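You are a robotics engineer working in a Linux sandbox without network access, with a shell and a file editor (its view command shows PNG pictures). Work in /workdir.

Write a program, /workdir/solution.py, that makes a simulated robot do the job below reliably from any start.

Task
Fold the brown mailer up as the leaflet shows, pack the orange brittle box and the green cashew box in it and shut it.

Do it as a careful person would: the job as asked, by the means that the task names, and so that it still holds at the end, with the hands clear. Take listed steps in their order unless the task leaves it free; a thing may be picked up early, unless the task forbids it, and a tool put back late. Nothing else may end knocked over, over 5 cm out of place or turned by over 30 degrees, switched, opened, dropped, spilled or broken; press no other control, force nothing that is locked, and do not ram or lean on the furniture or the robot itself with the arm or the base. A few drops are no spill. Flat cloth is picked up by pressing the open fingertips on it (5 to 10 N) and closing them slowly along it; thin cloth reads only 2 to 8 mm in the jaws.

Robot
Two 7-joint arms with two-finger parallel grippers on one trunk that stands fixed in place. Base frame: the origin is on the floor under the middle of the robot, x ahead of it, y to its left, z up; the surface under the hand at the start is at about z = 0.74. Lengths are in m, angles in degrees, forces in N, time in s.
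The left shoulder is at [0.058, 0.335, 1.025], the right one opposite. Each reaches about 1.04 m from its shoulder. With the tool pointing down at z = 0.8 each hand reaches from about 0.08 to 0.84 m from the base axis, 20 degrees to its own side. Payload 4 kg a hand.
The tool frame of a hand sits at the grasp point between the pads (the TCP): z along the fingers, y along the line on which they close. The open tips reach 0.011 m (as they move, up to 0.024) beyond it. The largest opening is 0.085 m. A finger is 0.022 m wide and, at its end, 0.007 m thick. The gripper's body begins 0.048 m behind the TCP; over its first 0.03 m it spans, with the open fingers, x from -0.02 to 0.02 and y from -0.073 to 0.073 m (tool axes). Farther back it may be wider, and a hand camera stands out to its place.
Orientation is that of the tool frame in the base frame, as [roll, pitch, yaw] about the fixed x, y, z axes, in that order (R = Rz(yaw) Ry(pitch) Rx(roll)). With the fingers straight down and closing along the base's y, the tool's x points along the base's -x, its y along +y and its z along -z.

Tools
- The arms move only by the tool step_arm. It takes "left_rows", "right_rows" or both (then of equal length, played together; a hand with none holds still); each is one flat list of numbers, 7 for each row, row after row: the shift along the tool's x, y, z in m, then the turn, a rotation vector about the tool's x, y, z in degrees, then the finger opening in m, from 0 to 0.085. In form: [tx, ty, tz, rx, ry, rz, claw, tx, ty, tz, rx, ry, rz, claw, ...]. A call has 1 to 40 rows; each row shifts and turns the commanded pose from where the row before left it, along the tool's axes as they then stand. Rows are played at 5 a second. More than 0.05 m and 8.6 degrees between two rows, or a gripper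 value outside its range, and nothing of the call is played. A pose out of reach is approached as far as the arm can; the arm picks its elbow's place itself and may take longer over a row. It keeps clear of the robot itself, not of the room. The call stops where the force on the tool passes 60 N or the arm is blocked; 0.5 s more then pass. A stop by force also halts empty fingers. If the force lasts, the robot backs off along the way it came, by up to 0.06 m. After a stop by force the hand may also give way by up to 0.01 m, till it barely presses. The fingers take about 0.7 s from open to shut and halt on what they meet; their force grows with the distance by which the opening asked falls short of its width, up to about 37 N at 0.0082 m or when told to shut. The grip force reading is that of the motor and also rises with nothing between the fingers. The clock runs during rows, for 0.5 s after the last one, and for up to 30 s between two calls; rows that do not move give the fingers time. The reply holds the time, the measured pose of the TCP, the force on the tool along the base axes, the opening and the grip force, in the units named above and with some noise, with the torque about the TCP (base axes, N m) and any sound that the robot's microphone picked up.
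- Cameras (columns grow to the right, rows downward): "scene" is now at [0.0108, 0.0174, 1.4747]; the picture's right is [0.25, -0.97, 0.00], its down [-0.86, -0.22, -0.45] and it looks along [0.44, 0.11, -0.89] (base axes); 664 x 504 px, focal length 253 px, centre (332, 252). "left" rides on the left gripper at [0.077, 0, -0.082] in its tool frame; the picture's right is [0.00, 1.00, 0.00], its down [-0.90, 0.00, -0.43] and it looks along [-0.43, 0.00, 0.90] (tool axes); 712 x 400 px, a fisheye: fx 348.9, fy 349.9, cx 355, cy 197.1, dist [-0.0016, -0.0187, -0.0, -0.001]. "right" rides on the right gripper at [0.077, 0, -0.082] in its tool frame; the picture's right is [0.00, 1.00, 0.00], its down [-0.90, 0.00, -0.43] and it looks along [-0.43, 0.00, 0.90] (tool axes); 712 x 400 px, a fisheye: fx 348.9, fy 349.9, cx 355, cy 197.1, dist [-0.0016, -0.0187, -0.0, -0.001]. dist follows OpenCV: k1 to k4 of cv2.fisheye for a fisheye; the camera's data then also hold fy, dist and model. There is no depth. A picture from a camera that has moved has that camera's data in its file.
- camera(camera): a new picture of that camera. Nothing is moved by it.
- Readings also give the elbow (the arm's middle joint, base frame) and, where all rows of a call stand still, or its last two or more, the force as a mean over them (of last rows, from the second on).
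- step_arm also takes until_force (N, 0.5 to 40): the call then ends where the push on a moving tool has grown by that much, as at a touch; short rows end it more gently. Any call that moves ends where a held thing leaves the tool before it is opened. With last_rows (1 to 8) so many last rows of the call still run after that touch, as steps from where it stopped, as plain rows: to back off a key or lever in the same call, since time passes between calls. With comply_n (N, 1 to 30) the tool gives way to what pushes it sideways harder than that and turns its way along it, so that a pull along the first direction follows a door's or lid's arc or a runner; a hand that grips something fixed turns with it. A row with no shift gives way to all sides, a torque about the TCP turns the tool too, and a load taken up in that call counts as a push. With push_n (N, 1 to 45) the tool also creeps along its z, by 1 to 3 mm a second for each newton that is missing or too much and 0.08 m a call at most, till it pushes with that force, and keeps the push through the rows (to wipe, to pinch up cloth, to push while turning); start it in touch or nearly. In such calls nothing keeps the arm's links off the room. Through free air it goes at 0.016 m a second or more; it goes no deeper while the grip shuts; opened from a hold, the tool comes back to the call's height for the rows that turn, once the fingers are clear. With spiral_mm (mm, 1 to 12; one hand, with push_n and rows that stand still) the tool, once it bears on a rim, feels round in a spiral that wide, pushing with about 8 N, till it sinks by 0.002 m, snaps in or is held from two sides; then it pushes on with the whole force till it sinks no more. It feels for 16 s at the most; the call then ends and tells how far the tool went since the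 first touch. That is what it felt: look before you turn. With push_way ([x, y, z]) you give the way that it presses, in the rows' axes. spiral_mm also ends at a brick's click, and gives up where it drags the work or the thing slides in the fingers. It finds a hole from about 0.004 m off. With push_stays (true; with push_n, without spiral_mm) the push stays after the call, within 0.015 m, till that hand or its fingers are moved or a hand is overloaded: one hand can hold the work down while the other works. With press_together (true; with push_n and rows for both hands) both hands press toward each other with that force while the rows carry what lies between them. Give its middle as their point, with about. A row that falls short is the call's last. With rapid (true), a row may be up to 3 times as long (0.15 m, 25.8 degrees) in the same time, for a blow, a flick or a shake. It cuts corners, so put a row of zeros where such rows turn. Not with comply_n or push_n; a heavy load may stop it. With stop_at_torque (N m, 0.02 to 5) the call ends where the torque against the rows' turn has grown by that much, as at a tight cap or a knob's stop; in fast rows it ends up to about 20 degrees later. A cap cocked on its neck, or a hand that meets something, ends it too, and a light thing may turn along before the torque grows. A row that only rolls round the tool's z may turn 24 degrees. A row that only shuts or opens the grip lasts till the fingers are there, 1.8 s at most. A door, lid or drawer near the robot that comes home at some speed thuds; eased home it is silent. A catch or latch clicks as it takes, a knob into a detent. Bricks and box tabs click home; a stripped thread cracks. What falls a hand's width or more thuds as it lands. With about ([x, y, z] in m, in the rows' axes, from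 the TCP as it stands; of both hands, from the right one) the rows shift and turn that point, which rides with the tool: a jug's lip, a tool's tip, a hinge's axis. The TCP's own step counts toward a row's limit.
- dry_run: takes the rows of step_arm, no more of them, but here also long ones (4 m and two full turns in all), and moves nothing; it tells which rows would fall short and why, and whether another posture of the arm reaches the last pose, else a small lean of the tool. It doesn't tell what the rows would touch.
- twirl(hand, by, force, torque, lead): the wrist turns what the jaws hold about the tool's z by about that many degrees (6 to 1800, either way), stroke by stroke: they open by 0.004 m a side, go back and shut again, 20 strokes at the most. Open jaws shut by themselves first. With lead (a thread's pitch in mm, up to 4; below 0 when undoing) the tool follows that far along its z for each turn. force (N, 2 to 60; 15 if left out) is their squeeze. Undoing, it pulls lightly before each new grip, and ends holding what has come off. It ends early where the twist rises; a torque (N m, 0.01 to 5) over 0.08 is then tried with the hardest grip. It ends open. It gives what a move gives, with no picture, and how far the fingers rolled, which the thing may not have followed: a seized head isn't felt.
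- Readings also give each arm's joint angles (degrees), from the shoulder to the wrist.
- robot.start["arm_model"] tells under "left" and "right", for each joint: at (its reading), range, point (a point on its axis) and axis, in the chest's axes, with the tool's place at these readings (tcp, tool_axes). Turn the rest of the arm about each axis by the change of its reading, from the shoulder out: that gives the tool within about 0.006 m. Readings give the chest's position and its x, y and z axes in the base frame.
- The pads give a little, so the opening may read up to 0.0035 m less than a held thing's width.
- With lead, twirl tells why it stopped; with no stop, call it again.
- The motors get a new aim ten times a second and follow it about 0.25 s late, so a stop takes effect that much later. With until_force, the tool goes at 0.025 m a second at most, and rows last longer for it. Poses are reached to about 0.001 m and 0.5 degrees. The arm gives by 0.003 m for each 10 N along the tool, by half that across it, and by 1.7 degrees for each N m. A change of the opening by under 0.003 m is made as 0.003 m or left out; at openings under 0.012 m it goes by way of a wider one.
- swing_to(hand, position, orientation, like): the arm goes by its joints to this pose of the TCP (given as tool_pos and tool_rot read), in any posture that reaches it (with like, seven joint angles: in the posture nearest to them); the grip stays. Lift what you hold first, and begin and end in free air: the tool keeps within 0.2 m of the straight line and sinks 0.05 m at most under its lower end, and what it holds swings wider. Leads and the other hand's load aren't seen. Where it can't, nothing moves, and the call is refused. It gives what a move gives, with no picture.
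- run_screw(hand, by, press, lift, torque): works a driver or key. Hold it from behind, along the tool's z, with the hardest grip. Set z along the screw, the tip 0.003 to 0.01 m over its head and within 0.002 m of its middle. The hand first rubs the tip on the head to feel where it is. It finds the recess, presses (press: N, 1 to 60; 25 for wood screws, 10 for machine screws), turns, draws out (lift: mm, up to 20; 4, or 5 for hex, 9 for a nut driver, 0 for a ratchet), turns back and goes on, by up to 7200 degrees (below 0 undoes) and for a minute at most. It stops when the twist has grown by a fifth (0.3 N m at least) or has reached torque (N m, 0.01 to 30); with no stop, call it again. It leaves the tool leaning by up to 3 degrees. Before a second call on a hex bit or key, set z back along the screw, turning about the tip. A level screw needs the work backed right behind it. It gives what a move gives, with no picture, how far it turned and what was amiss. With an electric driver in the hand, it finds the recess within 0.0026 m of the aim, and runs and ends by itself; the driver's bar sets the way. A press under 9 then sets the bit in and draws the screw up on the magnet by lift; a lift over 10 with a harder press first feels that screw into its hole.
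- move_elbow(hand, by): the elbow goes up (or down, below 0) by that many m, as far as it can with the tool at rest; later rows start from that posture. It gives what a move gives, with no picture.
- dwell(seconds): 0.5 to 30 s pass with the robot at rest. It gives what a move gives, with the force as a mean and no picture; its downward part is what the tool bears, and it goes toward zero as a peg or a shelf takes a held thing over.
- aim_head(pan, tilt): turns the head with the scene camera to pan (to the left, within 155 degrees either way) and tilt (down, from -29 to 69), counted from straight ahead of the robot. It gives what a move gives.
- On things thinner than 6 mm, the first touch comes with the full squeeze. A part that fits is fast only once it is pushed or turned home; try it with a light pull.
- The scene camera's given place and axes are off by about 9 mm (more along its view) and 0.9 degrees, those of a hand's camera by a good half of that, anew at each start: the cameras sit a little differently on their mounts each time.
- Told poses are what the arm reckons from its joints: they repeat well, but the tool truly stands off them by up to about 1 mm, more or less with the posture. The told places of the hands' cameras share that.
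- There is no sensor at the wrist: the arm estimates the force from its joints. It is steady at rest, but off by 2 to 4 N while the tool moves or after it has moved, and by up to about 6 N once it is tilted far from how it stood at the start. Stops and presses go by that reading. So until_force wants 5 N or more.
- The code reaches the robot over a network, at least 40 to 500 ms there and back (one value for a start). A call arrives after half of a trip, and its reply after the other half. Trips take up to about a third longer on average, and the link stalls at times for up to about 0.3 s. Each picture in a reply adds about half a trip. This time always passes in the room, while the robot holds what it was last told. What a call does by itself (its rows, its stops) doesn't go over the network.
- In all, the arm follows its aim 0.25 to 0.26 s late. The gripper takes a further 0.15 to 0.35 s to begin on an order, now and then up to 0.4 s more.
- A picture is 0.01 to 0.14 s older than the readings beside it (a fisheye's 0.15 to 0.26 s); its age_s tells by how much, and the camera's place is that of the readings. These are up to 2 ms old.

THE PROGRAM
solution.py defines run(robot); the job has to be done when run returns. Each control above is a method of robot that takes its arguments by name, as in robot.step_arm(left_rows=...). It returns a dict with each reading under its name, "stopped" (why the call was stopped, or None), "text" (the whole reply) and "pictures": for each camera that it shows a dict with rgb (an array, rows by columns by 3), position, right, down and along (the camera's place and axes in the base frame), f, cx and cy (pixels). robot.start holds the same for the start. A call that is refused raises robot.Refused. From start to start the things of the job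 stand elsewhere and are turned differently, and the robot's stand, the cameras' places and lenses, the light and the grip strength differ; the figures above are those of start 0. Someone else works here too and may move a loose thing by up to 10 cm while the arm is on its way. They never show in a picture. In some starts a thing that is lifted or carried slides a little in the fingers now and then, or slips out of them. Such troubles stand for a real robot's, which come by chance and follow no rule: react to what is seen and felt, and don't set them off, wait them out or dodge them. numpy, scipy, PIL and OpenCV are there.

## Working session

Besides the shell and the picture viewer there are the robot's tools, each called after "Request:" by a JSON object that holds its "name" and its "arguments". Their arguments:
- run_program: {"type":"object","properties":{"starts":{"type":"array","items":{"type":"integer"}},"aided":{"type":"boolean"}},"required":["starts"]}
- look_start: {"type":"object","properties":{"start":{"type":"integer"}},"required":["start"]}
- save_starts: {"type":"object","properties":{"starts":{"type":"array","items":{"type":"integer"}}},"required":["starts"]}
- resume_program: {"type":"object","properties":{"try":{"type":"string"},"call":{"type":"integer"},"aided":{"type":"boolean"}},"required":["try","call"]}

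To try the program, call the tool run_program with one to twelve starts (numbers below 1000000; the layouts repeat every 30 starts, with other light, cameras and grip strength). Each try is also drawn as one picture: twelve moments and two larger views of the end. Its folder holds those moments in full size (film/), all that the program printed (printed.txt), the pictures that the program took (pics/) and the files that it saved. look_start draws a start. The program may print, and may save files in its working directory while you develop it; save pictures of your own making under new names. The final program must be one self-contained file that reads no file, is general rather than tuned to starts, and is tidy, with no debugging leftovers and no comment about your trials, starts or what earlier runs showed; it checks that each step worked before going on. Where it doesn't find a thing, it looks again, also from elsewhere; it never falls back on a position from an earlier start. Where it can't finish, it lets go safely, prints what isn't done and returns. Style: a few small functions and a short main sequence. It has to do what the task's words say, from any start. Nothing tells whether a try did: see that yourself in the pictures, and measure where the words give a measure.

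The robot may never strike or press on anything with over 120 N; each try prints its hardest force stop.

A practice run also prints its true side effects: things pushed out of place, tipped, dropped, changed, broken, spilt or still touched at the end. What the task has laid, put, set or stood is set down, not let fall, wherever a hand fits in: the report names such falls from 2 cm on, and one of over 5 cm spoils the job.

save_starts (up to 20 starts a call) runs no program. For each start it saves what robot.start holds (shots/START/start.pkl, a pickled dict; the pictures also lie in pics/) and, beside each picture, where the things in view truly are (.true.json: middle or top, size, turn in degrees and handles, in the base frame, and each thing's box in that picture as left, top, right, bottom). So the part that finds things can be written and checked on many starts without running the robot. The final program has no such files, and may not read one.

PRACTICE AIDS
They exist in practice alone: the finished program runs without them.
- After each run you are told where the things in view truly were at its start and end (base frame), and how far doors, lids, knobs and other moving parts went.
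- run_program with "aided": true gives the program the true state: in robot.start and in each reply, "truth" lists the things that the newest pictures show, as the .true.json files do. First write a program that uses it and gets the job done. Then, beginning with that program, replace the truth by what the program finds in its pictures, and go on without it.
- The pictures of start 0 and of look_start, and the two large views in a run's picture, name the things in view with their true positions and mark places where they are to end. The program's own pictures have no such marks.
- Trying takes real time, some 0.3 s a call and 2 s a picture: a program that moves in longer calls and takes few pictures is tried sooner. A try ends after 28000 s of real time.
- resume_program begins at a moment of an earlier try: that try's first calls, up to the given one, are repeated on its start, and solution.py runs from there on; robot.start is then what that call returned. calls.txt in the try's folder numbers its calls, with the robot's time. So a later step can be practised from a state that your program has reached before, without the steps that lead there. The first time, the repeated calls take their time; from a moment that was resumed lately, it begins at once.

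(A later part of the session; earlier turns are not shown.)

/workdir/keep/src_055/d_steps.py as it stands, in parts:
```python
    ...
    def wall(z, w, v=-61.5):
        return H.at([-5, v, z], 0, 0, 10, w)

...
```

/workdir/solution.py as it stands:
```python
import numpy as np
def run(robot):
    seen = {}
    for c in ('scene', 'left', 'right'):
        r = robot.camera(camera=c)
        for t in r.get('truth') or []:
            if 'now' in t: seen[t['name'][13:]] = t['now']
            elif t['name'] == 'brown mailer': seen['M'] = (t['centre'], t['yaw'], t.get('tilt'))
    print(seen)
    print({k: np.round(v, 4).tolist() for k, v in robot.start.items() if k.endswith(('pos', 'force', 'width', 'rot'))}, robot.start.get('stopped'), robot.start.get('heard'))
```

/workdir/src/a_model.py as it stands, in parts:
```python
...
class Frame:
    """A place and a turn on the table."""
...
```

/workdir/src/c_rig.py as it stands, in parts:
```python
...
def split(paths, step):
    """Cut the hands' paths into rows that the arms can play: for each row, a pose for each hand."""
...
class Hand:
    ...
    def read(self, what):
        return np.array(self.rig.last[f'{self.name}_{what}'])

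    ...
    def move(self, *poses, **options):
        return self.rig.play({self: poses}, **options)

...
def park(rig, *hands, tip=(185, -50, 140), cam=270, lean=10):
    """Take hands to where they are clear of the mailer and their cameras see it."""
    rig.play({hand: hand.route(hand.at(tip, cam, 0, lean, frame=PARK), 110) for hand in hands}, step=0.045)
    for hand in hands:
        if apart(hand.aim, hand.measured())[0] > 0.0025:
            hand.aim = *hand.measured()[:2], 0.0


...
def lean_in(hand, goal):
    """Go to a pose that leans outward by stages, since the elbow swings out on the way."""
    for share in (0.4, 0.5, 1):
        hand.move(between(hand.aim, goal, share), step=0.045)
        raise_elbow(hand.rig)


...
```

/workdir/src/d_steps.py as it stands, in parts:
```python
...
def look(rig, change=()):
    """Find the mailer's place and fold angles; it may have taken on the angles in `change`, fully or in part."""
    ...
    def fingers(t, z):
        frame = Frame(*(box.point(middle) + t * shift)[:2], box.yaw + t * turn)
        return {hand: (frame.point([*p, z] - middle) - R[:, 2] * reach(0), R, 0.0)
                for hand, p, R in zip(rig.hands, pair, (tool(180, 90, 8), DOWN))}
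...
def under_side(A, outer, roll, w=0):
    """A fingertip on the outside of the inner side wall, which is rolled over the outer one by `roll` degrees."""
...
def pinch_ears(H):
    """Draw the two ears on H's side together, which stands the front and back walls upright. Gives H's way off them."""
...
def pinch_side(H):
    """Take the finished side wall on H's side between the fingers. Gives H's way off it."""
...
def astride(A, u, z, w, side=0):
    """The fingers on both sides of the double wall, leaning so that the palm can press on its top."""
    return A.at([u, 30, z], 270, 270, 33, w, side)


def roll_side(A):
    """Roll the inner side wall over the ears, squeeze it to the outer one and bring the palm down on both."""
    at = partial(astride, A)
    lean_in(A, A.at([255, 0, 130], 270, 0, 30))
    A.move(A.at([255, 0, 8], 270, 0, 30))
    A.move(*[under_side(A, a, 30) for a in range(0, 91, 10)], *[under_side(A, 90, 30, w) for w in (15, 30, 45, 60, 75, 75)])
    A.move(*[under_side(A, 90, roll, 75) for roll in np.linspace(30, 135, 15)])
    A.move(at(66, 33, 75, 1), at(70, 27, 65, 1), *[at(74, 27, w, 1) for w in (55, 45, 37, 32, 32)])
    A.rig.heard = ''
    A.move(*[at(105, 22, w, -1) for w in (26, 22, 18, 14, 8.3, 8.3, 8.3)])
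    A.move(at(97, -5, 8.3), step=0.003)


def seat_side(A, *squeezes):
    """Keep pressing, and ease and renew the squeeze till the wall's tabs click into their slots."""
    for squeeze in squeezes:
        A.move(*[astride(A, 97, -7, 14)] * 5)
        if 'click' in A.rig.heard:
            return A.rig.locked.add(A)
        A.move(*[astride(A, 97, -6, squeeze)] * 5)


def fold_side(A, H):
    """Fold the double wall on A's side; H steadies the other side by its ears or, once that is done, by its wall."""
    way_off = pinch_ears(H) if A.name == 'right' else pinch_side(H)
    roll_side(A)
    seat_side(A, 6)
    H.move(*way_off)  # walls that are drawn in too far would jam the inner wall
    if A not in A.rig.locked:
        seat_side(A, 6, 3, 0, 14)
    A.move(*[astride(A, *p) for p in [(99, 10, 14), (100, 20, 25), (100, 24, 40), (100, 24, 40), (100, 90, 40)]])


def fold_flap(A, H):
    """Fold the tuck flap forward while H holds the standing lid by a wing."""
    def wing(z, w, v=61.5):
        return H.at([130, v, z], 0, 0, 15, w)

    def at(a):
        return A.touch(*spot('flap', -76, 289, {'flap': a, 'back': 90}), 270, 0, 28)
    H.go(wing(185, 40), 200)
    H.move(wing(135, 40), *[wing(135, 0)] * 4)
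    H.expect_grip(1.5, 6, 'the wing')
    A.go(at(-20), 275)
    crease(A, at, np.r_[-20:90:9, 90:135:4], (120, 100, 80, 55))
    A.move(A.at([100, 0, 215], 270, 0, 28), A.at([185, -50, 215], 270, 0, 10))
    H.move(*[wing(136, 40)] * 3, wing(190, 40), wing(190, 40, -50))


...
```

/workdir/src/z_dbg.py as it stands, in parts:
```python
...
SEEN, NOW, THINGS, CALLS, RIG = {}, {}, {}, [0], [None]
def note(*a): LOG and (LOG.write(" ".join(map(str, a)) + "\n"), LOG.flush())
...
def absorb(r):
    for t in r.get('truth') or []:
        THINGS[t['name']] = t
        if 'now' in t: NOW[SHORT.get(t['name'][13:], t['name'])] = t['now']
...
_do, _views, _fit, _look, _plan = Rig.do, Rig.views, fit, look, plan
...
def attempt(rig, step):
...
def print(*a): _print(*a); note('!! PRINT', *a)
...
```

Request:
{"name": "resume_program", "arguments": {"try": "076_start173", "call": 222, "aided": true}}

```text
start 173: the program ran to its end; ended at 472 s after 3 calls; force stops 0; side effects: order box left front ear is still touched; order box left back ear is still touched; picture: runs/082_start173/film.png
truly, at the start (base frame, m): brown mailer middle [0.422, -0.135, 0.741], turned 162.0 degrees; orange brittle box middle [0.416, 0.129, 0.749], turned -28.0 degrees; brown mailer inside top [0.421, -0.139, 0.743], turned 162.0 degrees; green cashew box middle [0.499, 0.299, 0.75], turned -126.0 degrees; brown mailer left outer wall middle [0.551, -0.177, 0.741], turned to 0.0 degrees (shut 90.0, open 0.0); brown mailer left back ear middle [0.515, -0.261, 0.741], turned to 0.0 degrees (shut 90.0, open 0.0); leaflet middle [0.684, 0.27, 0.873], turned -90.0 degrees; brown mailer left wall top middle [0.584, -0.187, 0.741], turned to 0.0 degrees (shut 90.0,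 open 0.0); brown mailer back wall middle [0.393, -0.223, 0.741], turned to -0.0 degrees (shut 90.0, open 0.0); brown mailer left inner wall middle [0.616, -0.198, 0.741], turned to 0.0 degrees (shut 90.0, open 0.0); brown mailer left front ear middle [0.572, -0.087, 0.741], turned to -0.0 degrees (shut 90.0, open 0.0); brown mailer left lid wing middle [0.474, -0.347, 0.741], turned to 0.0 degrees (shut 90.0, open 0.0); brown mailer front wall middle [0.451, -0.047, 0.741], turned to 0.0 degrees (shut 90.0, open 0.0); brown mailer lid middle [0.365, -0.31, 0.741], turned to -0.0 degrees (shut 90.0, open 0.0); brown mailer right back ear middle [0.273, -0.182, 0.741], turned to 0.0 degrees (shut 90.0, open 0.0); brown mailer right outer wall middle [0.294, -0.093, 0.741], turned to -0.0 degrees (shut 90.0, open 0.0)
truly, at the end (base frame, m): brown mailer middle [0.496, -0.223, 0.741], turned -91.0 degrees; orange brittle box middle [0.416, 0.129, 0.749], turned -28.0 degrees; brown mailer inside top [0.5, -0.223, 0.743], turned -91.0 degrees; green cashew box middle [0.499, 0.299, 0.75], turned -126.0 degrees; brown mailer left front ear middle [0.465, -0.123, 0.771], turned to 89.7 degrees (shut 90.0, open 0.0); brown mailer left back ear middle [0.534, -0.123, 0.773], turned to 88.3 degrees (shut 90.0, open 0.0); brown mailer left outer wall middle [0.498, -0.088, 0.742], turned to 0.2 degrees (shut 90.0, open 0.0); brown mailer left lid wing middle [0.569, -0.109, 0.865], turned to 0.0 degrees (shut 90.0, open 0.0); brown mailer left wall top middle [0.499, -0.054, 0.742], turned to 0.8 degrees (shut 90.0, open 0.0); brown mailer front wall middle [0.436, -0.222, 0.773], turned to 92.2 degrees (shut 90.0, open 0.0); brown mailer right inner wall middle [0.494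, -0.401, 0.807], turned to 20.3 degrees (shut 90.0, open 0.0); brown mailer left inner wall middle [0.499, -0.019, 0.742], turned to -0.0 degrees (shut 90.0, open 0.0); brown mailer back wall middle [0.56, -0.224, 0.773], turned to 86.2 degrees (shut 90.0, open 0.0); brown mailer lid middle [0.567, -0.224, 0.864], turned to -0.8 degrees (shut 90.0, open 0.0); brown mailer right wall top middle [0.494, -0.382, 0.779], turned to 2.8 degrees (shut 90.0, open 0.0); brown mailer right front ear middle [0.462, -0.323, 0.771], turned to 90.2 degrees (shut 90.0, open 0.0)
truly, parts that move: brown mailer left outer wall turns from 90 (shut) to 0 (open) degrees: 0 at the start, 0 to 0.2 on the way, 0.2 at the end; brown mailer left back ear turns from 90 (shut) to 0 (open) degrees: 0 at the start, 0 to 89.4 on the way, 88.3 at the end; brown mailer left wall top turns from 90 (shut) to 0 (open) degrees: 0 at the start, 0 to 0.8 on the way, 0.8 at the end; brown mailer back wall turns from 90 (shut) to 0 (open) degrees: -0 at the start, -0 to 86.2 on the way, 86.2 at the end; brown mailer left inner wall turns from 90 (shut) to 0 (open) degrees: 0 at the start, 0 to 0 on the way, -0 at the end; brown mailer left front ear turns from 90 (shut) to 0 (open) degrees: -0 at the start, -0 to 89.7 on the way, 89.7 at the end; brown mailer left lid wing turns from 90 (shut) to 0 (open) degrees: 0 at the start, 0 to 0.3 on the way, 0 at the end; brown mailer front wall turns from 90 (shut) to 0 (open) degrees: 0 at the start, 0 to 92.2 on the way, 92.2 at the end
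{'M': ([0.496, -0.223, 0.741], -91.0, 0), 'left front ear': 89.7, 'left back ear': 88.3, 'left outer wall': 0.2, 'left lid wing': 0.0, 'left wall top': 0.8, 'front wall': 92.2, 'right inner wall': 20.3, 'left inner wall': -0.0, 'back wall': 86.2, 'lid': -0.8, 'right wall top': 2.8, 'right front ear': 90.2}
{'left_tool_pos': [0.4902, -0.1242, 0.8149], 'left_tool_rot': [179.6, -0.3, -90.7], 'left_force': [-2.6, 0.2, 10.6], 'left_mean force': [-2.53, 0.46, 10.88], 'left_width': 0.056, 'left_grasp_force': 2.7, 'right_tool_pos': [0.4098, -0.4144, 0.9028], 'right_tool_rot': [169.9, 0.0, -180.0], 'right_force': [-1.9, 1.0, -0.9], 'right_mean force': [-1.86, 0.99, -0.9], 'right_width': 0.0, 'right_grasp_force': 22.1} None None
```

```bash
cd /workdir && for r in runs/075_* runs/076_*; do python3 - $r <<'P'
import sys
L=[l.split() for l in open(sys.argv[1]+'/calls.txt')]
segs=[];cur=[];t=0
for l in L:
    n,tt,name=int(l[0]),float(l[1]),l[3]
    if name=='camera':
        if cur: segs.append(cur); cur=[]
    else: cur.append((n,name,tt-t))
    t=tt
for s in segs:
    if len(s)>=17 and not any(x[1]=='dwell' for x in s) and s[0][0]>100:
        print(sys.argv[1][5:], s[0][0], len(s), ' '.join(f'{x[2]:.1f}' for x in s[-16:]))
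P
done
```

```text
075_start134 135 20 0.9 0.8 0.9 1.7 4.0 3.6 3.1 3.2 0.8 2.6 1.6 2.0 1.8 2.8 2.0 3.9
075_start134 177 20 1.3 0.9 0.9 0.9 0.9 1.6 4.1 3.7 2.6 2.0 3.3 1.8 1.7 1.6 2.0 2.0
075_start139 173 21 1.0 1.1 1.2 1.1 1.8 4.1 3.8 2.8 2.2 2.8 1.8 2.5 2.5 3.0 2.2 2.2
075_start140 128 18 1.7 18.2 0.9 0.7 1.5 1.6 3.9 3.6 3.0 1.9 2.6 1.5 1.4 0.8 2.0 3.1
075_start140 168 19 0.8 1.3 0.8 0.8 0.9 0.9 1.6 3.9 3.6 2.6 2.7 2.5 1.6 2.3 2.1 2.0
075_start141 129 18 11.2 0.9 1.1 1.0 1.9 4.2 3.8 3.2 2.2 1.8 2.8 1.7 1.7 1.8 2.1 4.2
075_start141 169 21 1.0 1.1 1.1 1.1 1.8 4.1 3.8 2.8 2.2 3.3 1.7 2.2 2.0 3.2 2.2 2.2
075_start142 170 17 2.1 36.9 1.0 1.0 1.1 1.9 4.3 3.9 3.2 2.3 2.9 1.8 1.9 1.0 2.2 3.6
075_start142 209 28 2.9 2.2 3.3 2.0 2.3 2.0 2.1 2.1 2.2 2.4 2.3 2.0 1.9 2.6 2.3 2.2
075_start145 135 18 3.6 1.1 0.8 0.9 1.7 4.0 3.6 3.0 2.1 2.8 2.4 1.6 1.5 1.5 2.1 3.2
075_start145 176 19 1.0 1.3 0.8 1.0 0.9 1.0 1.7 4.0 3.7 2.6 2.0 2.7 1.6 2.4 2.0 2.0
075_start146 135 17 2.3 24.5 1.3 1.2 1.1 2.0 4.4 3.9 3.5 2.9 3.1 1.9 2.0 1.9 3.1 4.3
075_start146 174 20 1.6 1.3 1.3 1.2 1.3 2.0 4.3 4.0 3.0 2.3 2.9 2.1 2.1 2.7 2.3 2.4
075_start147 129 17 1.8 9.5 0.8 0.8 0.7 1.6 4.0 3.6 3.1 2.4 2.6 1.6 1.5 0.9 2.0 3.2
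075_start147 168 20 1.3 1.0 0.8 1.0 0.9 1.6 4.1 3.6 2.6 2.0 3.2 1.8 1.6 2.3 2.0 2.0
075_start148 129 17 2.0 12.7 0.8 0.9 0.8 1.7 4.0 3.5 3.0 3.1 1.0 2.6 1.5 1.7 2.0 3.9
075_start148 168 25 1.6 4.0 3.6 2.5 2.0 2.6 1.5 2.8 1.5 2.3 1.9 2.5 2.0 2.8 2.0 1.9
075_start149 134 19 19.0 0.9 1.5 1.3 0.8 1.5 4.0 3.6 3.2 2.2 2.6 1.6 1.4 0.8 2.0 3.2
075_start149 175 21 0.8 0.9 1.0 1.0 1.6 4.0 3.6 2.6 2.0 3.1 2.1 2.0 1.5 3.2 2.0 2.0
076_start150 129 20 0.8 0.7 0.8 1.5 4.0 3.5 3.0 1.9 2.5 1.6 2.3 1.5 1.5 3.1 2.1 3.9
076_start150 171 19 0.9 1.3 0.7 0.9 0.9 0.8 1.7 4.0 3.5 2.6 1.9 2.6 1.6 2.3 1.9 2.7
076_start152 128 19 4.5 0.8 0.7 0.8 1.5 4.0 3.5 3.0 2.0 2.1 2.0 1.5 1.4 1.5 2.1 3.2
076_start152 169 20 1.3 0.9 0.8 0.9 0.9 2.3 3.9 3.6 2.6 3.1 0.8 2.5 1.6 1.7 2.1 2.7
076_start154 134 18 9.3 0.9 0.8 0.8 2.4 4.8 3.6 3.1 2.6 2.6 1.6 2.0 1.8 2.9 2.1 4.0
076_start154 175 21 0.9 1.3 1.0 0.9 1.7 4.0 3.7 2.6 2.0 2.7 1.6 2.0 1.8 2.7 2.0 2.1
076_start156 248 19 1.4 1.5 1.3 1.1 1.2 1.2 1.9 4.2 3.8 2.9 2.3 2.9 1.8 1.9 2.2 2.3
076_start160 129 17 1.8 8.9 0.8 0.8 0.8 1.6 4.0 3.7 3.1 2.0 3.3 1.6 1.5 1.6 2.1 3.2
076_start160 168 20 1.2 1.0 1.2 1.0 0.9 1.8 4.0 3.6 2.6 2.0 3.2 1.8 1.6 1.8 2.7 2.0
076_start163 129 17 2.1 15.2 1.1 1.2 1.9 2.0 4.3 4.0 3.5 2.4 2.9 1.9 1.8 1.1 3.1 3.5
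076_start163 168 19 1.1 1.6 1.3 1.2 1.3 1.3 1.9 4.3 3.9 3.0 3.0 2.9 1.9 2.7 2.3 2.3
076_start167 152 17 1.9 23.9 0.9 1.0 0.9 1.8 4.3 3.8 3.2 2.9 2.7 1.8 1.7 1.7 2.2 3.4
076_start167 191 21 0.9 1.6 1.2 1.0 2.5 4.4 3.8 2.8 2.1 3.3 1.8 2.0 1.8 2.9 2.2 2.2
076_start168 128 18 2.0 10.2 1.0 1.0 1.0 1.7 4.2 3.7 3.2 2.9 1.9 2.4 1.8 1.9 2.3 4.1
076_start168 168 19 1.1 1.4 1.3 1.4 2.0 1.0 1.8 4.2 3.7 2.8 2.2 2.7 1.8 1.9 2.1 2.2
076_start172 176 17 1.8 32.5 0.8 0.8 0.8 1.6 4.0 3.6 3.0 2.1 2.1 2.0 1.6 1.8 2.0 4.0
076_start172 215 20 1.2 1.6 1.3 1.1 0.9 2.4 4.0 3.6 2.6 2.0 3.1 1.8 1.6 1.6 2.0 2.0
076_start173 220 26 2.7 2.6 1.6 2.2 1.6 0.8 3.3 2.0 3.4 2.0 2.8 2.1 2.9 1.6 2.0 3.2
076_start174 172 19 1.1 1.3 0.8 0.9 1.1 1.0 1.7 4.0 3.7 2.6 2.0 2.7 1.6 1.6 2.2 2.1
076_start178 129 17 1.8 27.6 0.9 0.9 0.9 1.6 4.1 3.7 3.1 3.2 1.6 2.6 1.8 1.1 2.1 3.2
076_start178 168 19 0.9 1.4 1.0 1.0 1.0 1.1 1.6 4.9 3.7 2.7 2.1 2.7 1.7 1.9 2.0 2.1
```

```bash
cd /workdir && cat > exp_relief.py <<'E'

LAST = FIRST = None
def run(robot):
    rig = Rig(robot); absorb(rig.last)
    rig.box = Frame(0.4916, -0.2206, -90.4)
    A = rig.right
    A.aim = astride(A, 97, -6, 14)
    at = partial(astride, A)
    A.move(at(99, 10, 14), at(100, 22, 20), at(100, 27, 32), at(100, 27, 32))
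    rig.heard = ''
    A.move(*[at(105, 22, w, -1) for w in (26, 22, 18, 14, 8.3, 8.3, 8.3)])
    A.move(at(97, -5, 8.3), step=0.003)
    seat_side(A, 6, 3, 0, 14)
    note('locked', A in rig.locked)
    A.move(at(99, 10, 14), at(100, 20, 25), at(97, 27, 40), at(82, 33, 70), at(82, 33, 70))
    A.move(at(82, 95, 70))
    park(rig, *rig.hands)
E
cat src/[a-y]_*.py src/z_dbg.py exp_relief.py > solution.py
```

```text
(no output)
```

Request:
{"name": "resume_program", "arguments": {"try": "076_start173", "call": 243, "aided": true}}

```text
start 173: the program ran to its end; ended at 532 s after 7 calls; force stops 0; side effects: none; picture: runs/083_start173/film.png
truly, at the start (base frame, m): brown mailer middle [0.422, -0.135, 0.741], turned 162.0 degrees; orange brittle box middle [0.416, 0.129, 0.749], turned -28.0 degrees; brown mailer inside top [0.421, -0.139, 0.743], turned 162.0 degrees; green cashew box middle [0.499, 0.299, 0.75], turned -126.0 degrees; brown mailer left outer wall middle [0.551, -0.177, 0.741], turned to 0.0 degrees (shut 90.0, open 0.0); brown mailer left back ear middle [0.515, -0.261, 0.741], turned to 0.0 degrees (shut 90.0, open 0.0); leaflet middle [0.684, 0.27, 0.873], turned -90.0 degrees; brown mailer left wall top middle [0.584, -0.187, 0.741], turned to 0.0 degrees (shut 90.0, open 0.0); brown mailer back wall middle [0.393, -0.223, 0.741], turned to -0.0 degrees (shut 90.0, open 0.0); brown mailer left inner wall middle [0.616, -0.198, 0.741], turned to 0.0 degrees (shut 90.0, open 0.0); brown mailer left front ear middle [0.572, -0.087, 0.741], turned to -0.0 degrees (shut 90.0, open 0.0); brown mailer left lid wing middle [0.474, -0.347, 0.741], turned to 0.0 degrees (shut 90.0, open 0.0); brown mailer front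 wall middle [0.451, -0.047, 0.741], turned to 0.0 degrees (shut 90.0, open 0.0); brown mailer lid middle [0.365, -0.31, 0.741], turned to -0.0 degrees (shut 90.0, open 0.0); brown mailer right back ear middle [0.273, -0.182, 0.741], turned to 0.0 degrees (shut 90.0, open 0.0); brown mailer right outer wall middle [0.294, -0.093, 0.741], turned to -0.0 degrees (shut 90.0, open 0.0)
truly, at the end (base frame, m): brown mailer middle [0.504, -0.221, 0.741], turned -90.0 degrees; orange brittle box middle [0.416, 0.129, 0.749], turned -28.0 degrees; brown mailer inside top [0.508, -0.221, 0.743], turned -90.0 degrees; green cashew box middle [0.499, 0.299, 0.75], turned -126.0 degrees; brown mailer right wall top middle [0.504, -0.321, 0.805], turned to 83.2 degrees (shut 90.0, open 0.0); brown mailer left front ear middle [0.47, -0.119, 0.773], turned to 87.6 degrees (shut 90.0, open 0.0); brown mailer right front ear middle [0.468, -0.321, 0.773], turned to 89.5 degrees (shut 90.0, open 0.0); brown mailer left lid wing middle [0.573, -0.106, 0.865], turned to 0.0 degrees (shut 90.0, open 0.0); brown mailer right outer wall middle [0.504, -0.324, 0.773], turned to 89.6 degrees (shut 90.0, open 0.0); brown mailer right lid wing middle [0.572, -0.337, 0.865], turned to -1.4 degrees (shut 90.0, open 0.0); brown mailer right inner wall middle [0.504, -0.317, 0.774], turned to 96.1 degrees (shut 90.0, open 0.0); brown mailer left wall top middle [0.506, -0.051, 0.742], turned to 0.7 degrees (shut 90.0, open 0.0); brown mailer left inner wall middle [0.506, -0.016, 0.742], turned to 0.0 degrees (shut 90.0, open 0.0); brown mailer left outer wall middle [0.505, -0.086, 0.742], turned to 0.0 degrees (shut 90.0, open 0.0); brown mailer left back ear middle [0.541, -0.12, 0.773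], turned to 87.7 degrees (shut 90.0, open 0.0); brown mailer right back ear middle [0.539, -0.321, 0.773], turned to 89.5 degrees (shut 90.0, open 0.0)
truly, parts that move: brown mailer left outer wall turns from 90 (shut) to 0 (open) degrees: 0 at the start, 0 to 0.8 on the way, 0 at the end; brown mailer left back ear turns from 90 (shut) to 0 (open) degrees: 0 at the start, 0 to 87.9 on the way, 87.7 at the end; brown mailer left wall top turns from 90 (shut) to 0 (open) degrees: 0 at the start, 0 to 0.7 on the way, 0.7 at the end; brown mailer back wall turns from 90 (shut) to 0 (open) degrees: -0 at the start, -0 to 91.3 on the way, 87.4 at the end; brown mailer left inner wall turns from 90 (shut) to 0 (open) degrees: 0 at the start, 0 to 0 on the way, 0 at the end; brown mailer left front ear turns from 90 (shut) to 0 (open) degrees: -0 at the start, -0 to 87.6 on the way, 87.6 at the end; brown mailer left lid wing turns from 90 (shut) to 0 (open) degrees: 0 at the start, 0 to 0 on the way, 0 at the end; brown mailer front wall turns from 90 (shut) to 0 (open) degrees: 0 at the start, 0 to 91.3 on the way, 87.3 at the end
```

```bash
cd /workdir && cat $(ls -d runs/* | tail -1)/log.txt | cut -c1-260
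```

```text
1 run L-100,-15,90 w53 f1,2,-1 R101,31,26 w32 f-3,-1,-5 e8 | M10,12 y0.4 B=84 F=84 lbe=88 lfe=88 rbe=89 rfe=89 ri=105 ro=88 rt=51
2 run L-100,-15,90 w53 f1,3,-1 R101,31,20 w9 f-1,-1,-1 e8 | M0,12 y0.1 ri=121 rt=59
3 run L-100,-16,90 w53 f1,2,-1 R101,30,13 w9 f8,-10,44 e8 | M0,12 y0.3 ri=110 rt=70
4 seat_side L-100,-16,90 w53 f1,2,-1 R99,30,11 w14 f9,-8,47 <heard: click, click> e8 | M0,12 y0.3 ri=96 rt=84
locked True
5 run L-100,-15,90 w53 f1,2,-1 R82,31,31 w70 f1,-1,-1 e8 | M0,12 y0.2 B=87 F=87
6 run L-100,-15,90 w53 f2,2,-0 R82,30,94 w70 f-3,0,-4 e8 | M0,12 y0.2
7 park L-180,-82,139 f1,2,0 R191,-81,138 f-2,-3,-0 e23 | M0,12 y0.1
```

```bash
cd /workdir && python3 - <<'P'
import re
p='src/d_steps.py'; s=open(p).read()
a=s.index('def roll_side(A):'); b=s.index('def fold_flap(A, H):')
new='''def roll_side(A):
    """Roll the inner side wall over the ears and take both walls between the fingers."""
    at = partial(astride, A)
    lean_in(A, A.at([255, 0, 130], 270, 0, 30))
    A.move(A.at([255, 0, 8], 270, 0, 30))
    A.move(*[under_side(A, a, 30) for a in range(0, 91, 10)], *[under_side(A, 90, 30, w) for w in (15, 30, 45, 60, 75, 75)])
    A.move(*[under_side(A, 90, roll, 75) for roll in np.linspace(30, 135, 15)])
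    A.move(at(66, 33, 75, 1), at(70, 27, 65, 1), *[at(74, 27, w, 1) for w in (55, 45, 37, 32, 32)])


def press_side(A):
    """Squeeze the inner side wall to the outer one and bring the palm down on both."""
    A.move(*[astride(A, 105, 22, w, -1) for w in (26, 22, 18, 14, 8.3, 8.3, 8.3)])
    A.move(astride(A, 97, -5, 8.3), step=0.003)


def seat_side(A, *squeezes):
    """Keep pressing, and ease and renew the squeeze till the wall's tabs click into their slots."""
    for squeeze in squeezes:
        A.move(*[astride(A, 97, -7, 14)] * 5)
        if 'click' in A.rig.heard:
            return A.rig.locked.add(A)
        A.move(*[astride(A, 97, -6, squeeze)] * 5)


def fold_side(A, H):
    """Fold the double wall on A's side; H steadies the other side by its ears or, once that is done, by its wall."""
    way_off = pinch_ears(H) if A.name == 'right' else pinch_side(H)
    roll_side(A)
    A.rig.heard = ''
    press_side(A)
    seat_side(A, 6)
    H.move(*way_off)
    for tries_left in (3, 2, 1, 0):
        if A not in A.rig.locked:
            seat_side(A, 6, 3, 0, 14)
        # Front and back walls that lean in jam the inner wall; they spring back when the hand eases off.
        A.move(*[astride(A, *p) for p in [(99, 10, 14), (100, 22, 20), (100, 27, 32), (100, 27, 32)]])
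        if A in A.rig.locked or not tries_left:
            break
        press_side(A)
    A.move(*[astride(A, *p) for p in [(97, 27, 40), (82, 33, 70), (82, 33, 70), (82, 95, 70)]])


'''
open(p,'w').write(s[:a]+new+s[b:])
P
cat > exp_relief.py <<'E'

LAST = FIRST = None
def run(robot):
    rig = Rig(robot); absorb(rig.last)
    rig.box = Frame(0.4916, -0.2206, -90.4)
    S = pickle.loads(bytes.fromhex(HEX))['right side wall']
    rig.calibrated = True; rig.angles = S['angles']; rig.mounts.update({k: np.array(v) for k, v in S['mounts'].items()}); CALLS[0] = 243
    A = rig.right
    A.aim = astride(A, 97, -6, 14)
    A.move(*[astride(A, *p) for p in [(99, 10, 14), (100, 22, 20), (100, 27, 32), (100, 27, 32)]])
    A.move(*[astride(A, *p) for p in [(97, 27, 40), (82, 33, 70), (82, 33, 70), (82, 95, 70)]])
    steps = {s.name: s for s in _plan(rig)}
    look(rig, steps['right side wall'].angles)
    note('checks', steps['right side wall'].check(), steps['right side lifted'].check())
    for n in ('right side wall', 'left side lifted', 'left side wall'):
        note(n, attempt(rig, steps[n]))
    note('END', {k: round(v) for k, v in NOW.items()})
E
(cat src/[a-y]_*.py src/z_dbg.py exp_relief.py; python3 -c "print('HEX =', repr(open('runs/076_start173/states.pkl','rb').read().hex()))") > solution.py; python3 -m py_compile solution.py && echo ok
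```

```text
ok
```

Request:
{"name": "resume_program", "arguments": {"try": "076_start173", "call": 243, "aided": true}}

```text
start 173: the program ran to its end; ended at 771 s after 119 calls; force stops 0; side effects: none; picture: runs/084_start173/film.png
truly, at the start (base frame, m): brown mailer middle [0.422, -0.135, 0.741], turned 162.0 degrees; orange brittle box middle [0.416, 0.129, 0.749], turned -28.0 degrees; brown mailer inside top [0.421, -0.139, 0.743], turned 162.0 degrees; green cashew box middle [0.499, 0.299, 0.75], turned -126.0 degrees; brown mailer left outer wall middle [0.551, -0.177, 0.741], turned to 0.0 degrees (shut 90.0, open 0.0); brown mailer left back ear middle [0.515, -0.261, 0.741], turned to 0.0 degrees (shut 90.0, open 0.0); leaflet middle [0.684, 0.27, 0.873], turned -90.0 degrees; brown mailer left wall top middle [0.584, -0.187, 0.741], turned to 0.0 degrees (shut 90.0, open 0.0); brown mailer back wall middle [0.393, -0.223, 0.741], turned to -0.0 degrees (shut 90.0, open 0.0); brown mailer left inner wall middle [0.616, -0.198, 0.741], turned to 0.0 degrees (shut 90.0, open 0.0); brown mailer left front ear middle [0.572, -0.087, 0.741], turned to -0.0 degrees (shut 90.0, open 0.0); brown mailer left lid wing middle [0.474, -0.347, 0.741], turned to 0.0 degrees (shut 90.0, open 0.0); brown mailer front wall middle [0.451, -0.047, 0.741], turned to 0.0 degrees (shut 90.0, open 0.0); brown mailer lid middle [0.365, -0.31, 0.741], turned to -0.0 degrees (shut 90.0, open 0.0); brown mailer right back ear middle [0.273, -0.182, 0.741], turned to 0.0 degrees (shut 90.0, open 0.0); brown mailer right outer wall middle [0.294, -0.093, 0.741], turned to -0.0 degrees (shut 90.0, open 0.0)
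truly, at the end (base frame, m): brown mailer middle [0.44, -0.221, 0.741], turned -89.0 degrees; orange brittle box middle [0.416, 0.129, 0.749], turned -27.0 degrees; brown mailer inside top [0.444, -0.221, 0.743], turned -89.0 degrees; green cashew box middle [0.499, 0.299, 0.75], turned -126.0 degrees; brown mailer left inner wall middle [0.438, -0.029, 0.785], turned to 15.9 degrees (shut 90.0, open 0.0); brown mailer right inner wall middle [0.442, -0.368, 0.781], turned to 84.5 degrees (shut 90.0, open 0.0); brown mailer left wall top middle [0.438, -0.055, 0.764], turned to 4.9 degrees (shut 90.0, open 0.0); brown mailer right wall top middle [0.442, -0.389, 0.757], turned to 39.7 degrees (shut 90.0, open 0.0); brown mailer left front ear middle [0.4, -0.12, 0.775], turned to 86.2 degrees (shut 90.0, open 0.0); brown mailer left lid wing middle [0.542, -0.105, 0.858], turned to -0.1 degrees (shut 90.0, open 0.0); brown mailer right front ear middle [0.403, -0.323, 0.775], turned to 87.6 degrees (shut 90.0, open 0.0); brown mailer left outer wall middle [0.439, -0.088, 0.752], turned to 19.0 degrees (shut 90.0, open 0.0); brown mailer right lid wing middle [0.545, -0.336, 0.858], turned to -1.2 degrees (shut 90.0, open 0.0); brown mailer left back ear middle [0.485, -0.119, 0.779], turned to 85.9 degrees (shut 90.0, open 0.0); brown mailer right outer wall middle [0.441, -0.356, 0.748], turned to 12.1 degrees (shut 90.0, open 0.0); brown mailer right back ear middle [0.487, -0.322, 0.779], turned to 86.9 degrees (shut 90.0, open 0.0)
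truly, parts that move: brown mailer left outer wall turns from 90 (shut) to 0 (open) degrees: 0 at the start, 0 to 19 on the way, 19 at the end; brown mailer left back ear turns from 90 (shut) to 0 (open) degrees: 0 at the start, 0 to 89.7 on the way, 85.9 at the end; brown mailer left wall top turns from 90 (shut) to 0 (open) degrees: 0 at the start, 0 to 17.3 on the way, 4.9 at the end; brown mailer back wall turns from 90 (shut) to 0 (open) degrees: -0 at the start, -0 to 91.3 on the way, 70.5 at the end; brown mailer left inner wall turns from 90 (shut) to 0 (open) degrees: 0 at the start, -0.2 to 40.1 on the way, 15.9 at the end; brown mailer left front ear turns from 90 (shut) to 0 (open) degrees: -0 at the start, -0 to 92.1 on the way, 86.2 at the end; brown mailer left lid wing turns from 90 (shut) to 0 (open) degrees: 0 at the start, -0.1 to 0 on the way, -0.1 at the end; brown mailer front wall turns from 90 (shut) to 0 (open) degrees: 0 at the start, 0 to 92.2 on the way, 82 at the end
failed: right side wall
left side wall: the right hand does not hold the side wall
failed: left side wall
```

```bash
cd /workdir && cat $(ls -d runs/* | tail -1)/log.txt | cut -c1-230
```

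```text
244 run L-100,-15,90 w53 f1,2,-1 R101,31,26 w32 f-3,-1,-5 e8 | M10,12 y0.4 B=84 F=84 lbe=88 lfe=88 rbe=89 rfe=89 ri=105 ro=88 rt=51
245 run L-100,-15,90 w53 f2,2,-1 R82,30,94 w70 f-1,-2,-2 e8 | M-19,18 y-2.2 rbe=86 ri=74 ro=52 rt=39
246 park L-179,-82,140 f0,2,-0 R191,-81,138 f-3,-2,-0 e23 | M-19,18 y-2.2
    fit brown [247, 248, 249] share 0.77 err -0,1 y-0.0 B=81/84 rbe=89/86 F=78/82 rfe=88/88 lbe=90/88 lfe=88/88 ro=68/52 ri=89/74 rt=91/39 0.3s
    fit brown [247, 248, 249] share 0.93 err -0,1 y0.0 B=81/84 rbe=89/86 F=78/82 rfe=88/88 lbe=90/88 lfe=88/88 ro=51/52 ri=64/74 rt=49/39 0.3s
    fit brown [247, 248, 249] share 0.74 err -1,1 y0.0 B=81/84 rbe=89/86 F=77/82 rfe=88/88 lbe=90/88 lfe=88/88 ro=39/52 ri=25/74 rt=0/39 0.3s
checks False True
== right side wall (resume at call 249, t=524.4)
250 drag L-148,0,21 f2,2,1 R149,1,19 f-3,-2,-2 e18 | M-29,1 y-0.3 ro=40
251 drag L-122,-40,20 f1,1,-0 R175,-22,19 f-2,-2,-2 e16 | M-15,-45 y-2.4 F=80 lfe=91
252 park L-157,-108,140 f2,2,-0 R214,-92,138 f-2,-1,0 e23 | M-14,-45 y-2.5
    fit brown [253, 254, 255] share 0.96 err -1,1 y-0.1 B=73/84 rbe=89/83 F=79/80 rfe=88/88 lbe=90/88 lfe=88/90 ro=41/41 ri=66/75 rt=48/40 0.3s
256 drag L-148,0,21 f1,2,1 R147,-0,20 f-1,-1,2 e19 | M-28,1 y-0.7 rbe=83 ri=79 ro=7 rt=42
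257 drag L-104,12,21 f0,2,0 R190,46,19 f-2,-1,-4 e16 | M2,11 y-1.0 ri=74 ro=17 rt=39
258 park L-139,-70,140 f1,3,1 R229,-37,140 f-2,-1,-1 e23 | M2,11 y-1.0
    fit brown [259, 260, 261] share 0.83 err 0,0 y-0.1 B=72/84 rbe=89/83 F=80/80 rfe=88/88 lbe=90/88 lfe=87/90 ro=31/17 ri=66/74 rt=46/39 0.3s
262 drag L-148,-0,20 f1,3,1 R147,0,20 f-2,-0,1 e18 | M-0,-0 y-0.3 ri=108 ro=0 rt=51
263 drag L-105,-5,21 f-0,4,-1 R187,38,20 f-0,1,-2 e16 | M36,21 y5.7 ri=111 rt=44
264 park L-140,-84,141 f0,2,0 R228,-43,140 f-0,0,-3 e23 | M35,21 y5.5 ri=81 ro=13 rt=40
    fit brown [265, 266, 267] share 0.97 err -0,0 y-0.0 B=72/84 rbe=88/83 F=73/80 rfe=88/88 lbe=89/88 lfe=87/89 ro=13/13 ri=72/81 rt=49/40 0.3s
268 pinch_ears L-100,0,81 w85 f1,2,1 R187,-82,140 f-0,-0,-3 e7 | M0,-0 y0.0 B=72
269 pinch_ears L-99,1,64 w86 f-0,2,7 R187,-82,140 f-0,-0,-3 e6 | M0,-0 y0.0 B=74
270 pinch_ears L-99,-0,58 w55 f-1,-1,13 R187,-82,140 f-0,-0,-3 e6 | M0,1 y0.0 B=88 F=92
271 lean_in L-98,-0,58 w55 f-1,-1,13 R213,-49,135 f-1,0,-2 e6 | M0,1 y0.0
272 lean_in L-98,-0,58 w55 f-1,-0,12 R234,-25,133 f-2,-4,-1 e6 | M0,1 y0.0
273 lean_in L-98,-0,58 w55 f-1,-0,13 R254,0,129 f-1,-3,-1 e6 | M0,1 y0.0
274 roll_side L-98,-0,58 w55 f-1,-0,13 R254,-1,7 f-1,-1,-0 e6 | M0,1 y0.1
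275 roll_side L-98,-0,58 w55 f-1,-0,13 R125,-0,112 w75 f-2,-0,0 e6 | M0,1 y0.1
276 roll_side L-98,0,58 w55 f-0,-0,13 R103,-1,35 w75 f-2,-1,1 e6 | M0,1 y0.1 ri=96 ro=5 rt=43
277 roll_side L-98,0,58 w55 f-0,-0,13 R89,30,27 w32 f0,-1,-0 e6 | M0,1 y0.1 rbe=88 ri=117 ro=14 rt=52
278 press_side L-98,0,58 w55 f-0,0,13 R100,30,22 w9 f-5,1,-1 e6 | M0,1 y0.2 ri=120 ro=4
279 press_side L-98,-0,58 w55 f0,0,12 R97,31,9 w6 f1,-8,29 e6 | M0,1 y0.2 rbe=94 ri=130
280 seat_side L-98,-0,58 w55 f0,0,12 R97,31,8 w16 f1,-8,32 e6 | M0,1 y0.2
281 seat_side L-98,-0,58 w55 f0,0,12 R98,31,9 w5 f0,-8,30 e6 | M0,1 y0.2
282 fold_side L-100,-14,90 w51 f0,2,0 R98,31,9 w3 f-2,-3,1 STOP stopped in row 2 (left hand): the held thing left the tool; the commanded pose is now the measured one e7 | M1,-2 y2.0 F=82 lfe=85 rfe=92
283 fold_side L-100,-16,90 w54 f1,2,1 R98,32,9 w3 f2,-8,32 e7 | M1,-2 y2.6
284 seat_side L-100,-15,90 w54 f1,2,1 R98,33,8 w17 f1,-7,32 e7 | M1,-3 y3.1 B=83
285 seat_side L-100,-15,90 w54 f1,2,1 R98,32,9 w4 f-0,-7,32 e7 | M1,-3 y3.1
286 seat_side L-100,-15,90 w54 f1,3,0 R97,32,8 w16 f0,-6,32 e7 | M1,-4 y3.6
287 seat_side L-100,-15,90 w54 f1,3,0 R98,32,9 w3 f-0,-6,31 e7 | M1,-4 y3.6 ro=8
288 seat_side L-100,-15,90 w54 f1,2,1 R97,32,7 w17 f0,-6,31 e7 | M1,-5 y4.0
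289 seat_side L-100,-15,90 w54 f1,2,1 R97,32,8 w4 f1,-5,30 e7 | M1,-4 y3.9
290 seat_side L-100,-15,90 w54 f1,2,0 R97,33,8 w17 f-1,-5,31 e7 | M1,-6 y4.7
291 seat_side L-100,-15,90 w54 f1,2,0 R96,33,7 w17 f-2,-4,28 e7 | M1,-6 y4.7
292 fold_side L-99,-15,90 w54 f1,2,0 R99,31,26 w32 f-3,-1,-1 e7 | M17,-6 y3.9 B=77 ri=114 rt=49
293 press_side L-99,-15,90 w54 f1,2,0 R101,31,21 w8 f-3,-2,0 e7 | M11,-5 y4.6 rbe=101 ri=95 ro=11 rt=42
294 press_side L-100,-15,90 w54 f1,2,0 R97,32,8 w10 f-0,-4,34 e7 | M9,-15 y5.6 F=91 rbe=106 ri=105 ro=7 rt=46
295 seat_side L-100,-15,90 w54 f1,2,0 R95,33,7 w16 f-1,-2,35 e7 | M9,-15 y5.6 rbe=109
296 seat_side L-100,-15,90 w54 f1,2,0 R95,33,7 w13 f-1,-3,35 e7 | M9,-15 y5.6
297 seat_side L-100,-15,90 w54 f1,2,1 R93,34,7 w15 f-4,-2,32 e7 | M9,-20 y8.4 rbe=104
298 seat_side L-100,-15,90 w54 f1,2,1 R94,34,7 w10 f-4,-2,33 e7 | M9,-20 y8.5
299 seat_side L-100,-15,90 w54 f2,2,1 R93,34,7 w16 f-4,1,34 e7 | M9,-26 y12.0 B=74 rbe=99 rfe=85 ro=2
300 seat_side L-100,-15,90 w54 f2,2,1 R92,34,8 w8 f-4,-0,32 e7 | M9,-26 y11.9 rbe=102 rfe=89 ro=9
301 seat_side L-100,-15,90 w54 f1,2,1 R93,34,8 w16 f-5,-2,32 e7 | M9,-28 y12.7 rbe=99 rfe=82 ro=0
302 seat_side L-100,-15,90 w54 f1,2,1 R93,34,7 w16 f-5,-2,30 e7 | M9,-28 y12.7
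303 fold_side L-99,-15,90 w54 f1,2,1 R100,31,26 w32 f-1,-2,-2 e7 | M12,-30 y11.8 rbe=87 ri=88 ro=5 rt=41
304 press_side L-99,-15,90 w54 f1,2,1 R101,30,21 w8 f-3,-1,1 e7 | M12,-30 y12.0 rbe=94 ri=94 ro=10
305 press_side L-100,-15,90 w54 f1,2,1 R98,31,9 w8 f2,-8,32 e7 | M12,-29 y12.2 rbe=97 ri=105 ro=6 rt=45
306 seat_side L-100,-15,90 w54 f1,2,1 R97,32,8 w16 f1,-8,36 e7 | M12,-29 y12.1 ro=1
307 seat_side L-100,-15,90 w54 f1,2,1 R98,31,8 w7 f2,-8,34 e7 | M12,-29 y12.1 ro=6
308 seat_side L-100,-15,90 w54 f1,2,1 R97,32,8 w16 f1,-6,36 e7 | M12,-28 y12.5 ro=1
309 seat_side L-100,-15,90 w54 f2,2,1 R97,32,9 w4 f1,-6,34 e7 | M12,-28 y12.5 rbe=101 ro=10
310 seat_side L-100,-15,90 w54 f1,2,0 R94,34,7 w16 f-2,-3,31 e7 | M12,-28 y12.1 ri=107 ro=5
311 seat_side L-100,-15,90 w54 f1,2,0 R94,33,7 w11 f-3,-3,31 e7 | M12,-28 y12.1 ro=10
312 seat_side L-100,-15,90 w54 f1,2,1 R93,33,7 w16 f-4,-6,33 e7 | M11,-29 y12.6 ro=3
313 seat_side L-100,-15,90 w54 f1,2,1 R93,34,7 w16 f-5,-5,32 e7 | M11,-29 y12.6
314 fold_side L-100,-15,90 w54 f1,2,1 R99,30,25 w32 f-0,-1,-3 e7 | M15,-31 y11.5 rbe=87 ri=90 ro=7 rt=41
315 press_side L-99,-15,90 w54 f1,2,1 R101,30,21 w8 f-2,-1,-1 e7 | M13,-31 y11.7 rbe=95 ri=95 ro=11
316 press_side L-100,-15,90 w54 f1,2,1 R98,31,9 w8 f3,-9,36 e7 | M13,-30 y11.8 rbe=98 ri=105 ro=7 rt=45
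317 seat_side L-100,-15,90 w54 f1,2,1 R98,31,8 w16 f2,-9,38 e7 | M13,-30 y11.9 ro=3
318 seat_side L-100,-15,90 w54 f1,2,1 R96,31,8 w6 f-2,-8,36 e7 | M13,-30 y11.9 rbe=105 ro=11
319 seat_side L-100,-15,90 w54 f2,2,1 R93,33,6 w16 f-5,-6,31 e7 | M13,-31 y12.7 ro=7
320 seat_side L-100,-15,90 w54 f2,1,1 R93,33,7 w13 f-3,-5,30 e7 | M13,-31 y12.6 ro=10
321 seat_side L-100,-15,90 w54 f0,3,1 R92,33,7 w16 f-5,-4,31 e7 | M11,-33 y13.9 rbe=101 ro=3
322 seat_side L-100,-15,90 w54 f0,3,1 R94,32,8 w4 f-3,-6,33 e7 | M11,-33 y13.9 ro=11
323 seat_side L-100,-15,90 w54 f1,3,1 R92,33,7 w16 f-5,-3,32 e7 | M12,-33 y13.9 ro=4
324 seat_side L-100,-15,90 w54 f1,3,1 R92,33,7 w16 f-6,-3,30 e7 | M12,-33 y13.8
325 fold_side L-99,-15,90 w54 f1,2,1 R100,30,24 w32 f-2,-2,-1 e7 | M18,-35 y12.5 B=70 rbe=87 ri=91 ro=7 rt=41
326 fold_side L-99,-15,90 w54 f2,2,1 R81,30,92 w70 f-1,-1,-2 e7 | M18,-35 y12.5 ri=81 ro=12
327 park L-183,-88,139 f3,3,0 R186,-82,137 f-2,-0,-1 e23 | M18,-35 y12.5
    fit brown [328, 329, 330] share 0.84 err -0,0 y-0.1 B=70/70 rbe=88/87 F=82/92 rfe=88/84 lbe=88/86 lfe=87/85 ro=90/12 ri=89/81 rt=91/40 0.3s
    fit brown [328, 329, 330] share 0.89 err 0,0 y-0.0 B=70/70 rbe=89/87 F=82/92 rfe=88/84 lbe=88/86 lfe=87/85 ro=50/12 ri=81/81 rt=67/40 0.3s
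    fit brown [328, 329, 330] share 0.97 err 0,0 y-0.0 B=70/70 rbe=89/87 F=82/92 rfe=88/84 lbe=88/86 lfe=87/85 ro=10/12 ri=74/81 rt=48/40 0.3s
!! FAILED right side wall
!! PRINT failed: right side wall
right side wall False
== left side lifted (resume at call 330, t=720.9)
331 drag L-147,-0,20 f1,3,2 R148,-0,20 f-1,-1,1 e15 | M-1,0 y-0.4 ri=109 ro=0 rt=48
332 drag L-177,13,20 f1,2,0 R109,-64,20 f-2,-0,-1 e17 | M-35,-28 y-14.1 ri=112 rt=45
333 park L-207,-9,140 f2,3,1 R155,-83,140 f-2,1,-0 e23 | M-35,-28 y-14.2 ri=81 ro=12 rt=40
    fit brown [334, 335, 336] share 0.97 err -0,0 y-0.0 B=70/70 rbe=90/87 F=82/92 rfe=88/84 lbe=88/86 lfe=87/85 ro=10/12 ri=75/81 rt=47/40 0.3s
337 drag L-147,-1,20 f0,2,1 R148,0,20 f-2,-0,1 e17 | M0,-0 y-0.2 ri=108 ro=0 rt=48
338 drag L-136,4,20 f1,3,0 R159,26,20 f0,-2,-2 e16 | M8,14 y3.6 ri=111 rt=42
339 park L-172,-24,140 f2,2,1 R199,-8,140 f-2,-1,-2 e23 | M7,14 y3.4 ri=85 ro=12 rt=40
    fit brown [340, 341, 342] share 0.96 err 0,0 y0.2 B=70/70 rbe=90/87 F=82/92 rfe=88/84 lbe=88/86 lfe=87/85 ro=10/12 ri=78/85 rt=48/40 0.3s
343 hold L-180,-27,140 f1,1,0 R18,-1,25 f-1,-2,0 e23 | M-0,-0 y-0.0 F=82
344 hold L-181,-28,140 f1,1,0 R19,0,2 f0,-6,29 e23 | M-0,-0 y0.0
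345 lift_side L-220,-0,18 w50 f1,2,1 R19,0,2 f0,-6,29 e21 | M-0,-0 y0.0
346 lift_side L-208,1,4 w51 f-5,3,6 R19,1,2 f0,-6,29 e19 | M-0,-0 y0.0
347 lift_side L-179,1,57 w52 f-5,2,5 R19,1,2 f1,-6,29 e19 | M-0,-0 y-0.0 li=40 lt=17
348 lift_side L-255,-1,8 f1,2,2 R19,1,2 f1,-6,29 ELB0.39 | M-0,-0 y0.1 li=14 lt=3
349 lift_side L-250,0,49 f2,1,2 R19,1,3 f1,-5,29 ELB0.39 | M1,1 y-0.2 lo=19
350 park L-181,-27,139 f1,3,1 R190,-34,140 f-1,-1,-2 e25 | M1,1 y-0.2
    fit brown [351, 352, 353] share 0.94 err 1,0 y0.1 B=70/70 rbe=90/87 F=82/82 rfe=88/84 lbe=88/86 lfe=87/86 ro=10/12 ri=79/84 rt=47/40 lo=20/19 li=19/16 0.4s
    fit brown [351, 352, 353] share 0.94 err 1,0 y0.1 B=70/70 rbe=90/87 F=82/82 rfe=88/84 lbe=88/86 lfe=87/86 ro=10/12 ri=79/84 rt=47/40 lo=20/19 li=18/16 0.4s
    fit brown [351, 352, 353] share 0.94 err 1,-0 y0.1 B=70/70 rbe=90/87 F=82/82 rfe=88/84 lbe=88/86 lfe=87/86 ro=10/12 ri=79/84 rt=47/40 lo=21/19 li=16/16 0.4s
354 raise_elbow.move_elbow L-182,-28,139 f1,2,1 R188,-35,140 f-1,-1,-2 e23 | M-1,-0 y-0.1
left side lifted True
== left side wall (resume at call 354, t=761.8)
355 pinch_side L-182,-28,139 f0,2,-0 R100,-0,84 w35 f-2,-1,-1 e23 | M-1,-0 y-0.1
356 pinch_side L-182,-28,139 f0,2,-0 R101,0,41 w6 f-1,-1,2 e23 | M-1,-1 y-0.3 rfe=88 ri=100 rt=42
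!! PRINT left side wall: the right hand does not hold the side wall
357 let_go L-182,-28,139 f1,2,-0 R101,0,111 w18 f-3,-1,-2 e23 | M-1,-1 y-0.3 ri=84 rt=40
358 let_go L-195,-28,208 f2,3,1 R101,0,110 w18 f-3,-1,-2 e26 | M-1,-1 y-0.3
359 park L-182,-28,139 f1,2,0 R188,-34,140 f-2,0,-0 e23 | M-1,-1 y-0.3
    fit brown [360, 361, 362] share 0.81 err 1,0 y0.1 B=70/70 rbe=90/87 F=83/82 rfe=88/88 lbe=89/86 lfe=87/86 ro=10/12 ri=80/84 rt=46/40 lo=90/19 li=89/16 lt=91/5 0.4s
    fit brown [360, 361, 362] share 0.80 err 1,0 y0.1 B=70/70 rbe=90/87 F=83/82 rfe=88/88 lbe=89/86 lfe=87/86 ro=10/12 ri=80/84 rt=46/40 lo=57/19 li=60/16 lt=53/5 0.4s
    fit brown [360, 361, 362] share 0.94 err 0,0 y-0.0 B=70/70 rbe=90/87 F=82/82 rfe=88/88 lbe=89/86 lfe=87/86 ro=10/12 ri=80/84 rt=45/40 lo=19/19 li=20/16 lt=0/5 0.4s
!! FAILED left side wall
!! PRINT failed: left side wall
left side wall False
END {'ro': 12, 'ri': 84, 'rbe': 87, 'rt': 40, 'rfe': 88, 'lfe': 86, 'lw': 0, 'lbe': 86, 'rw': -1, 'B': 70, 'lo': 19, 'F': 82, 'LID': 0, 'lt': 5, 'li': 16, 'T': 0}
```

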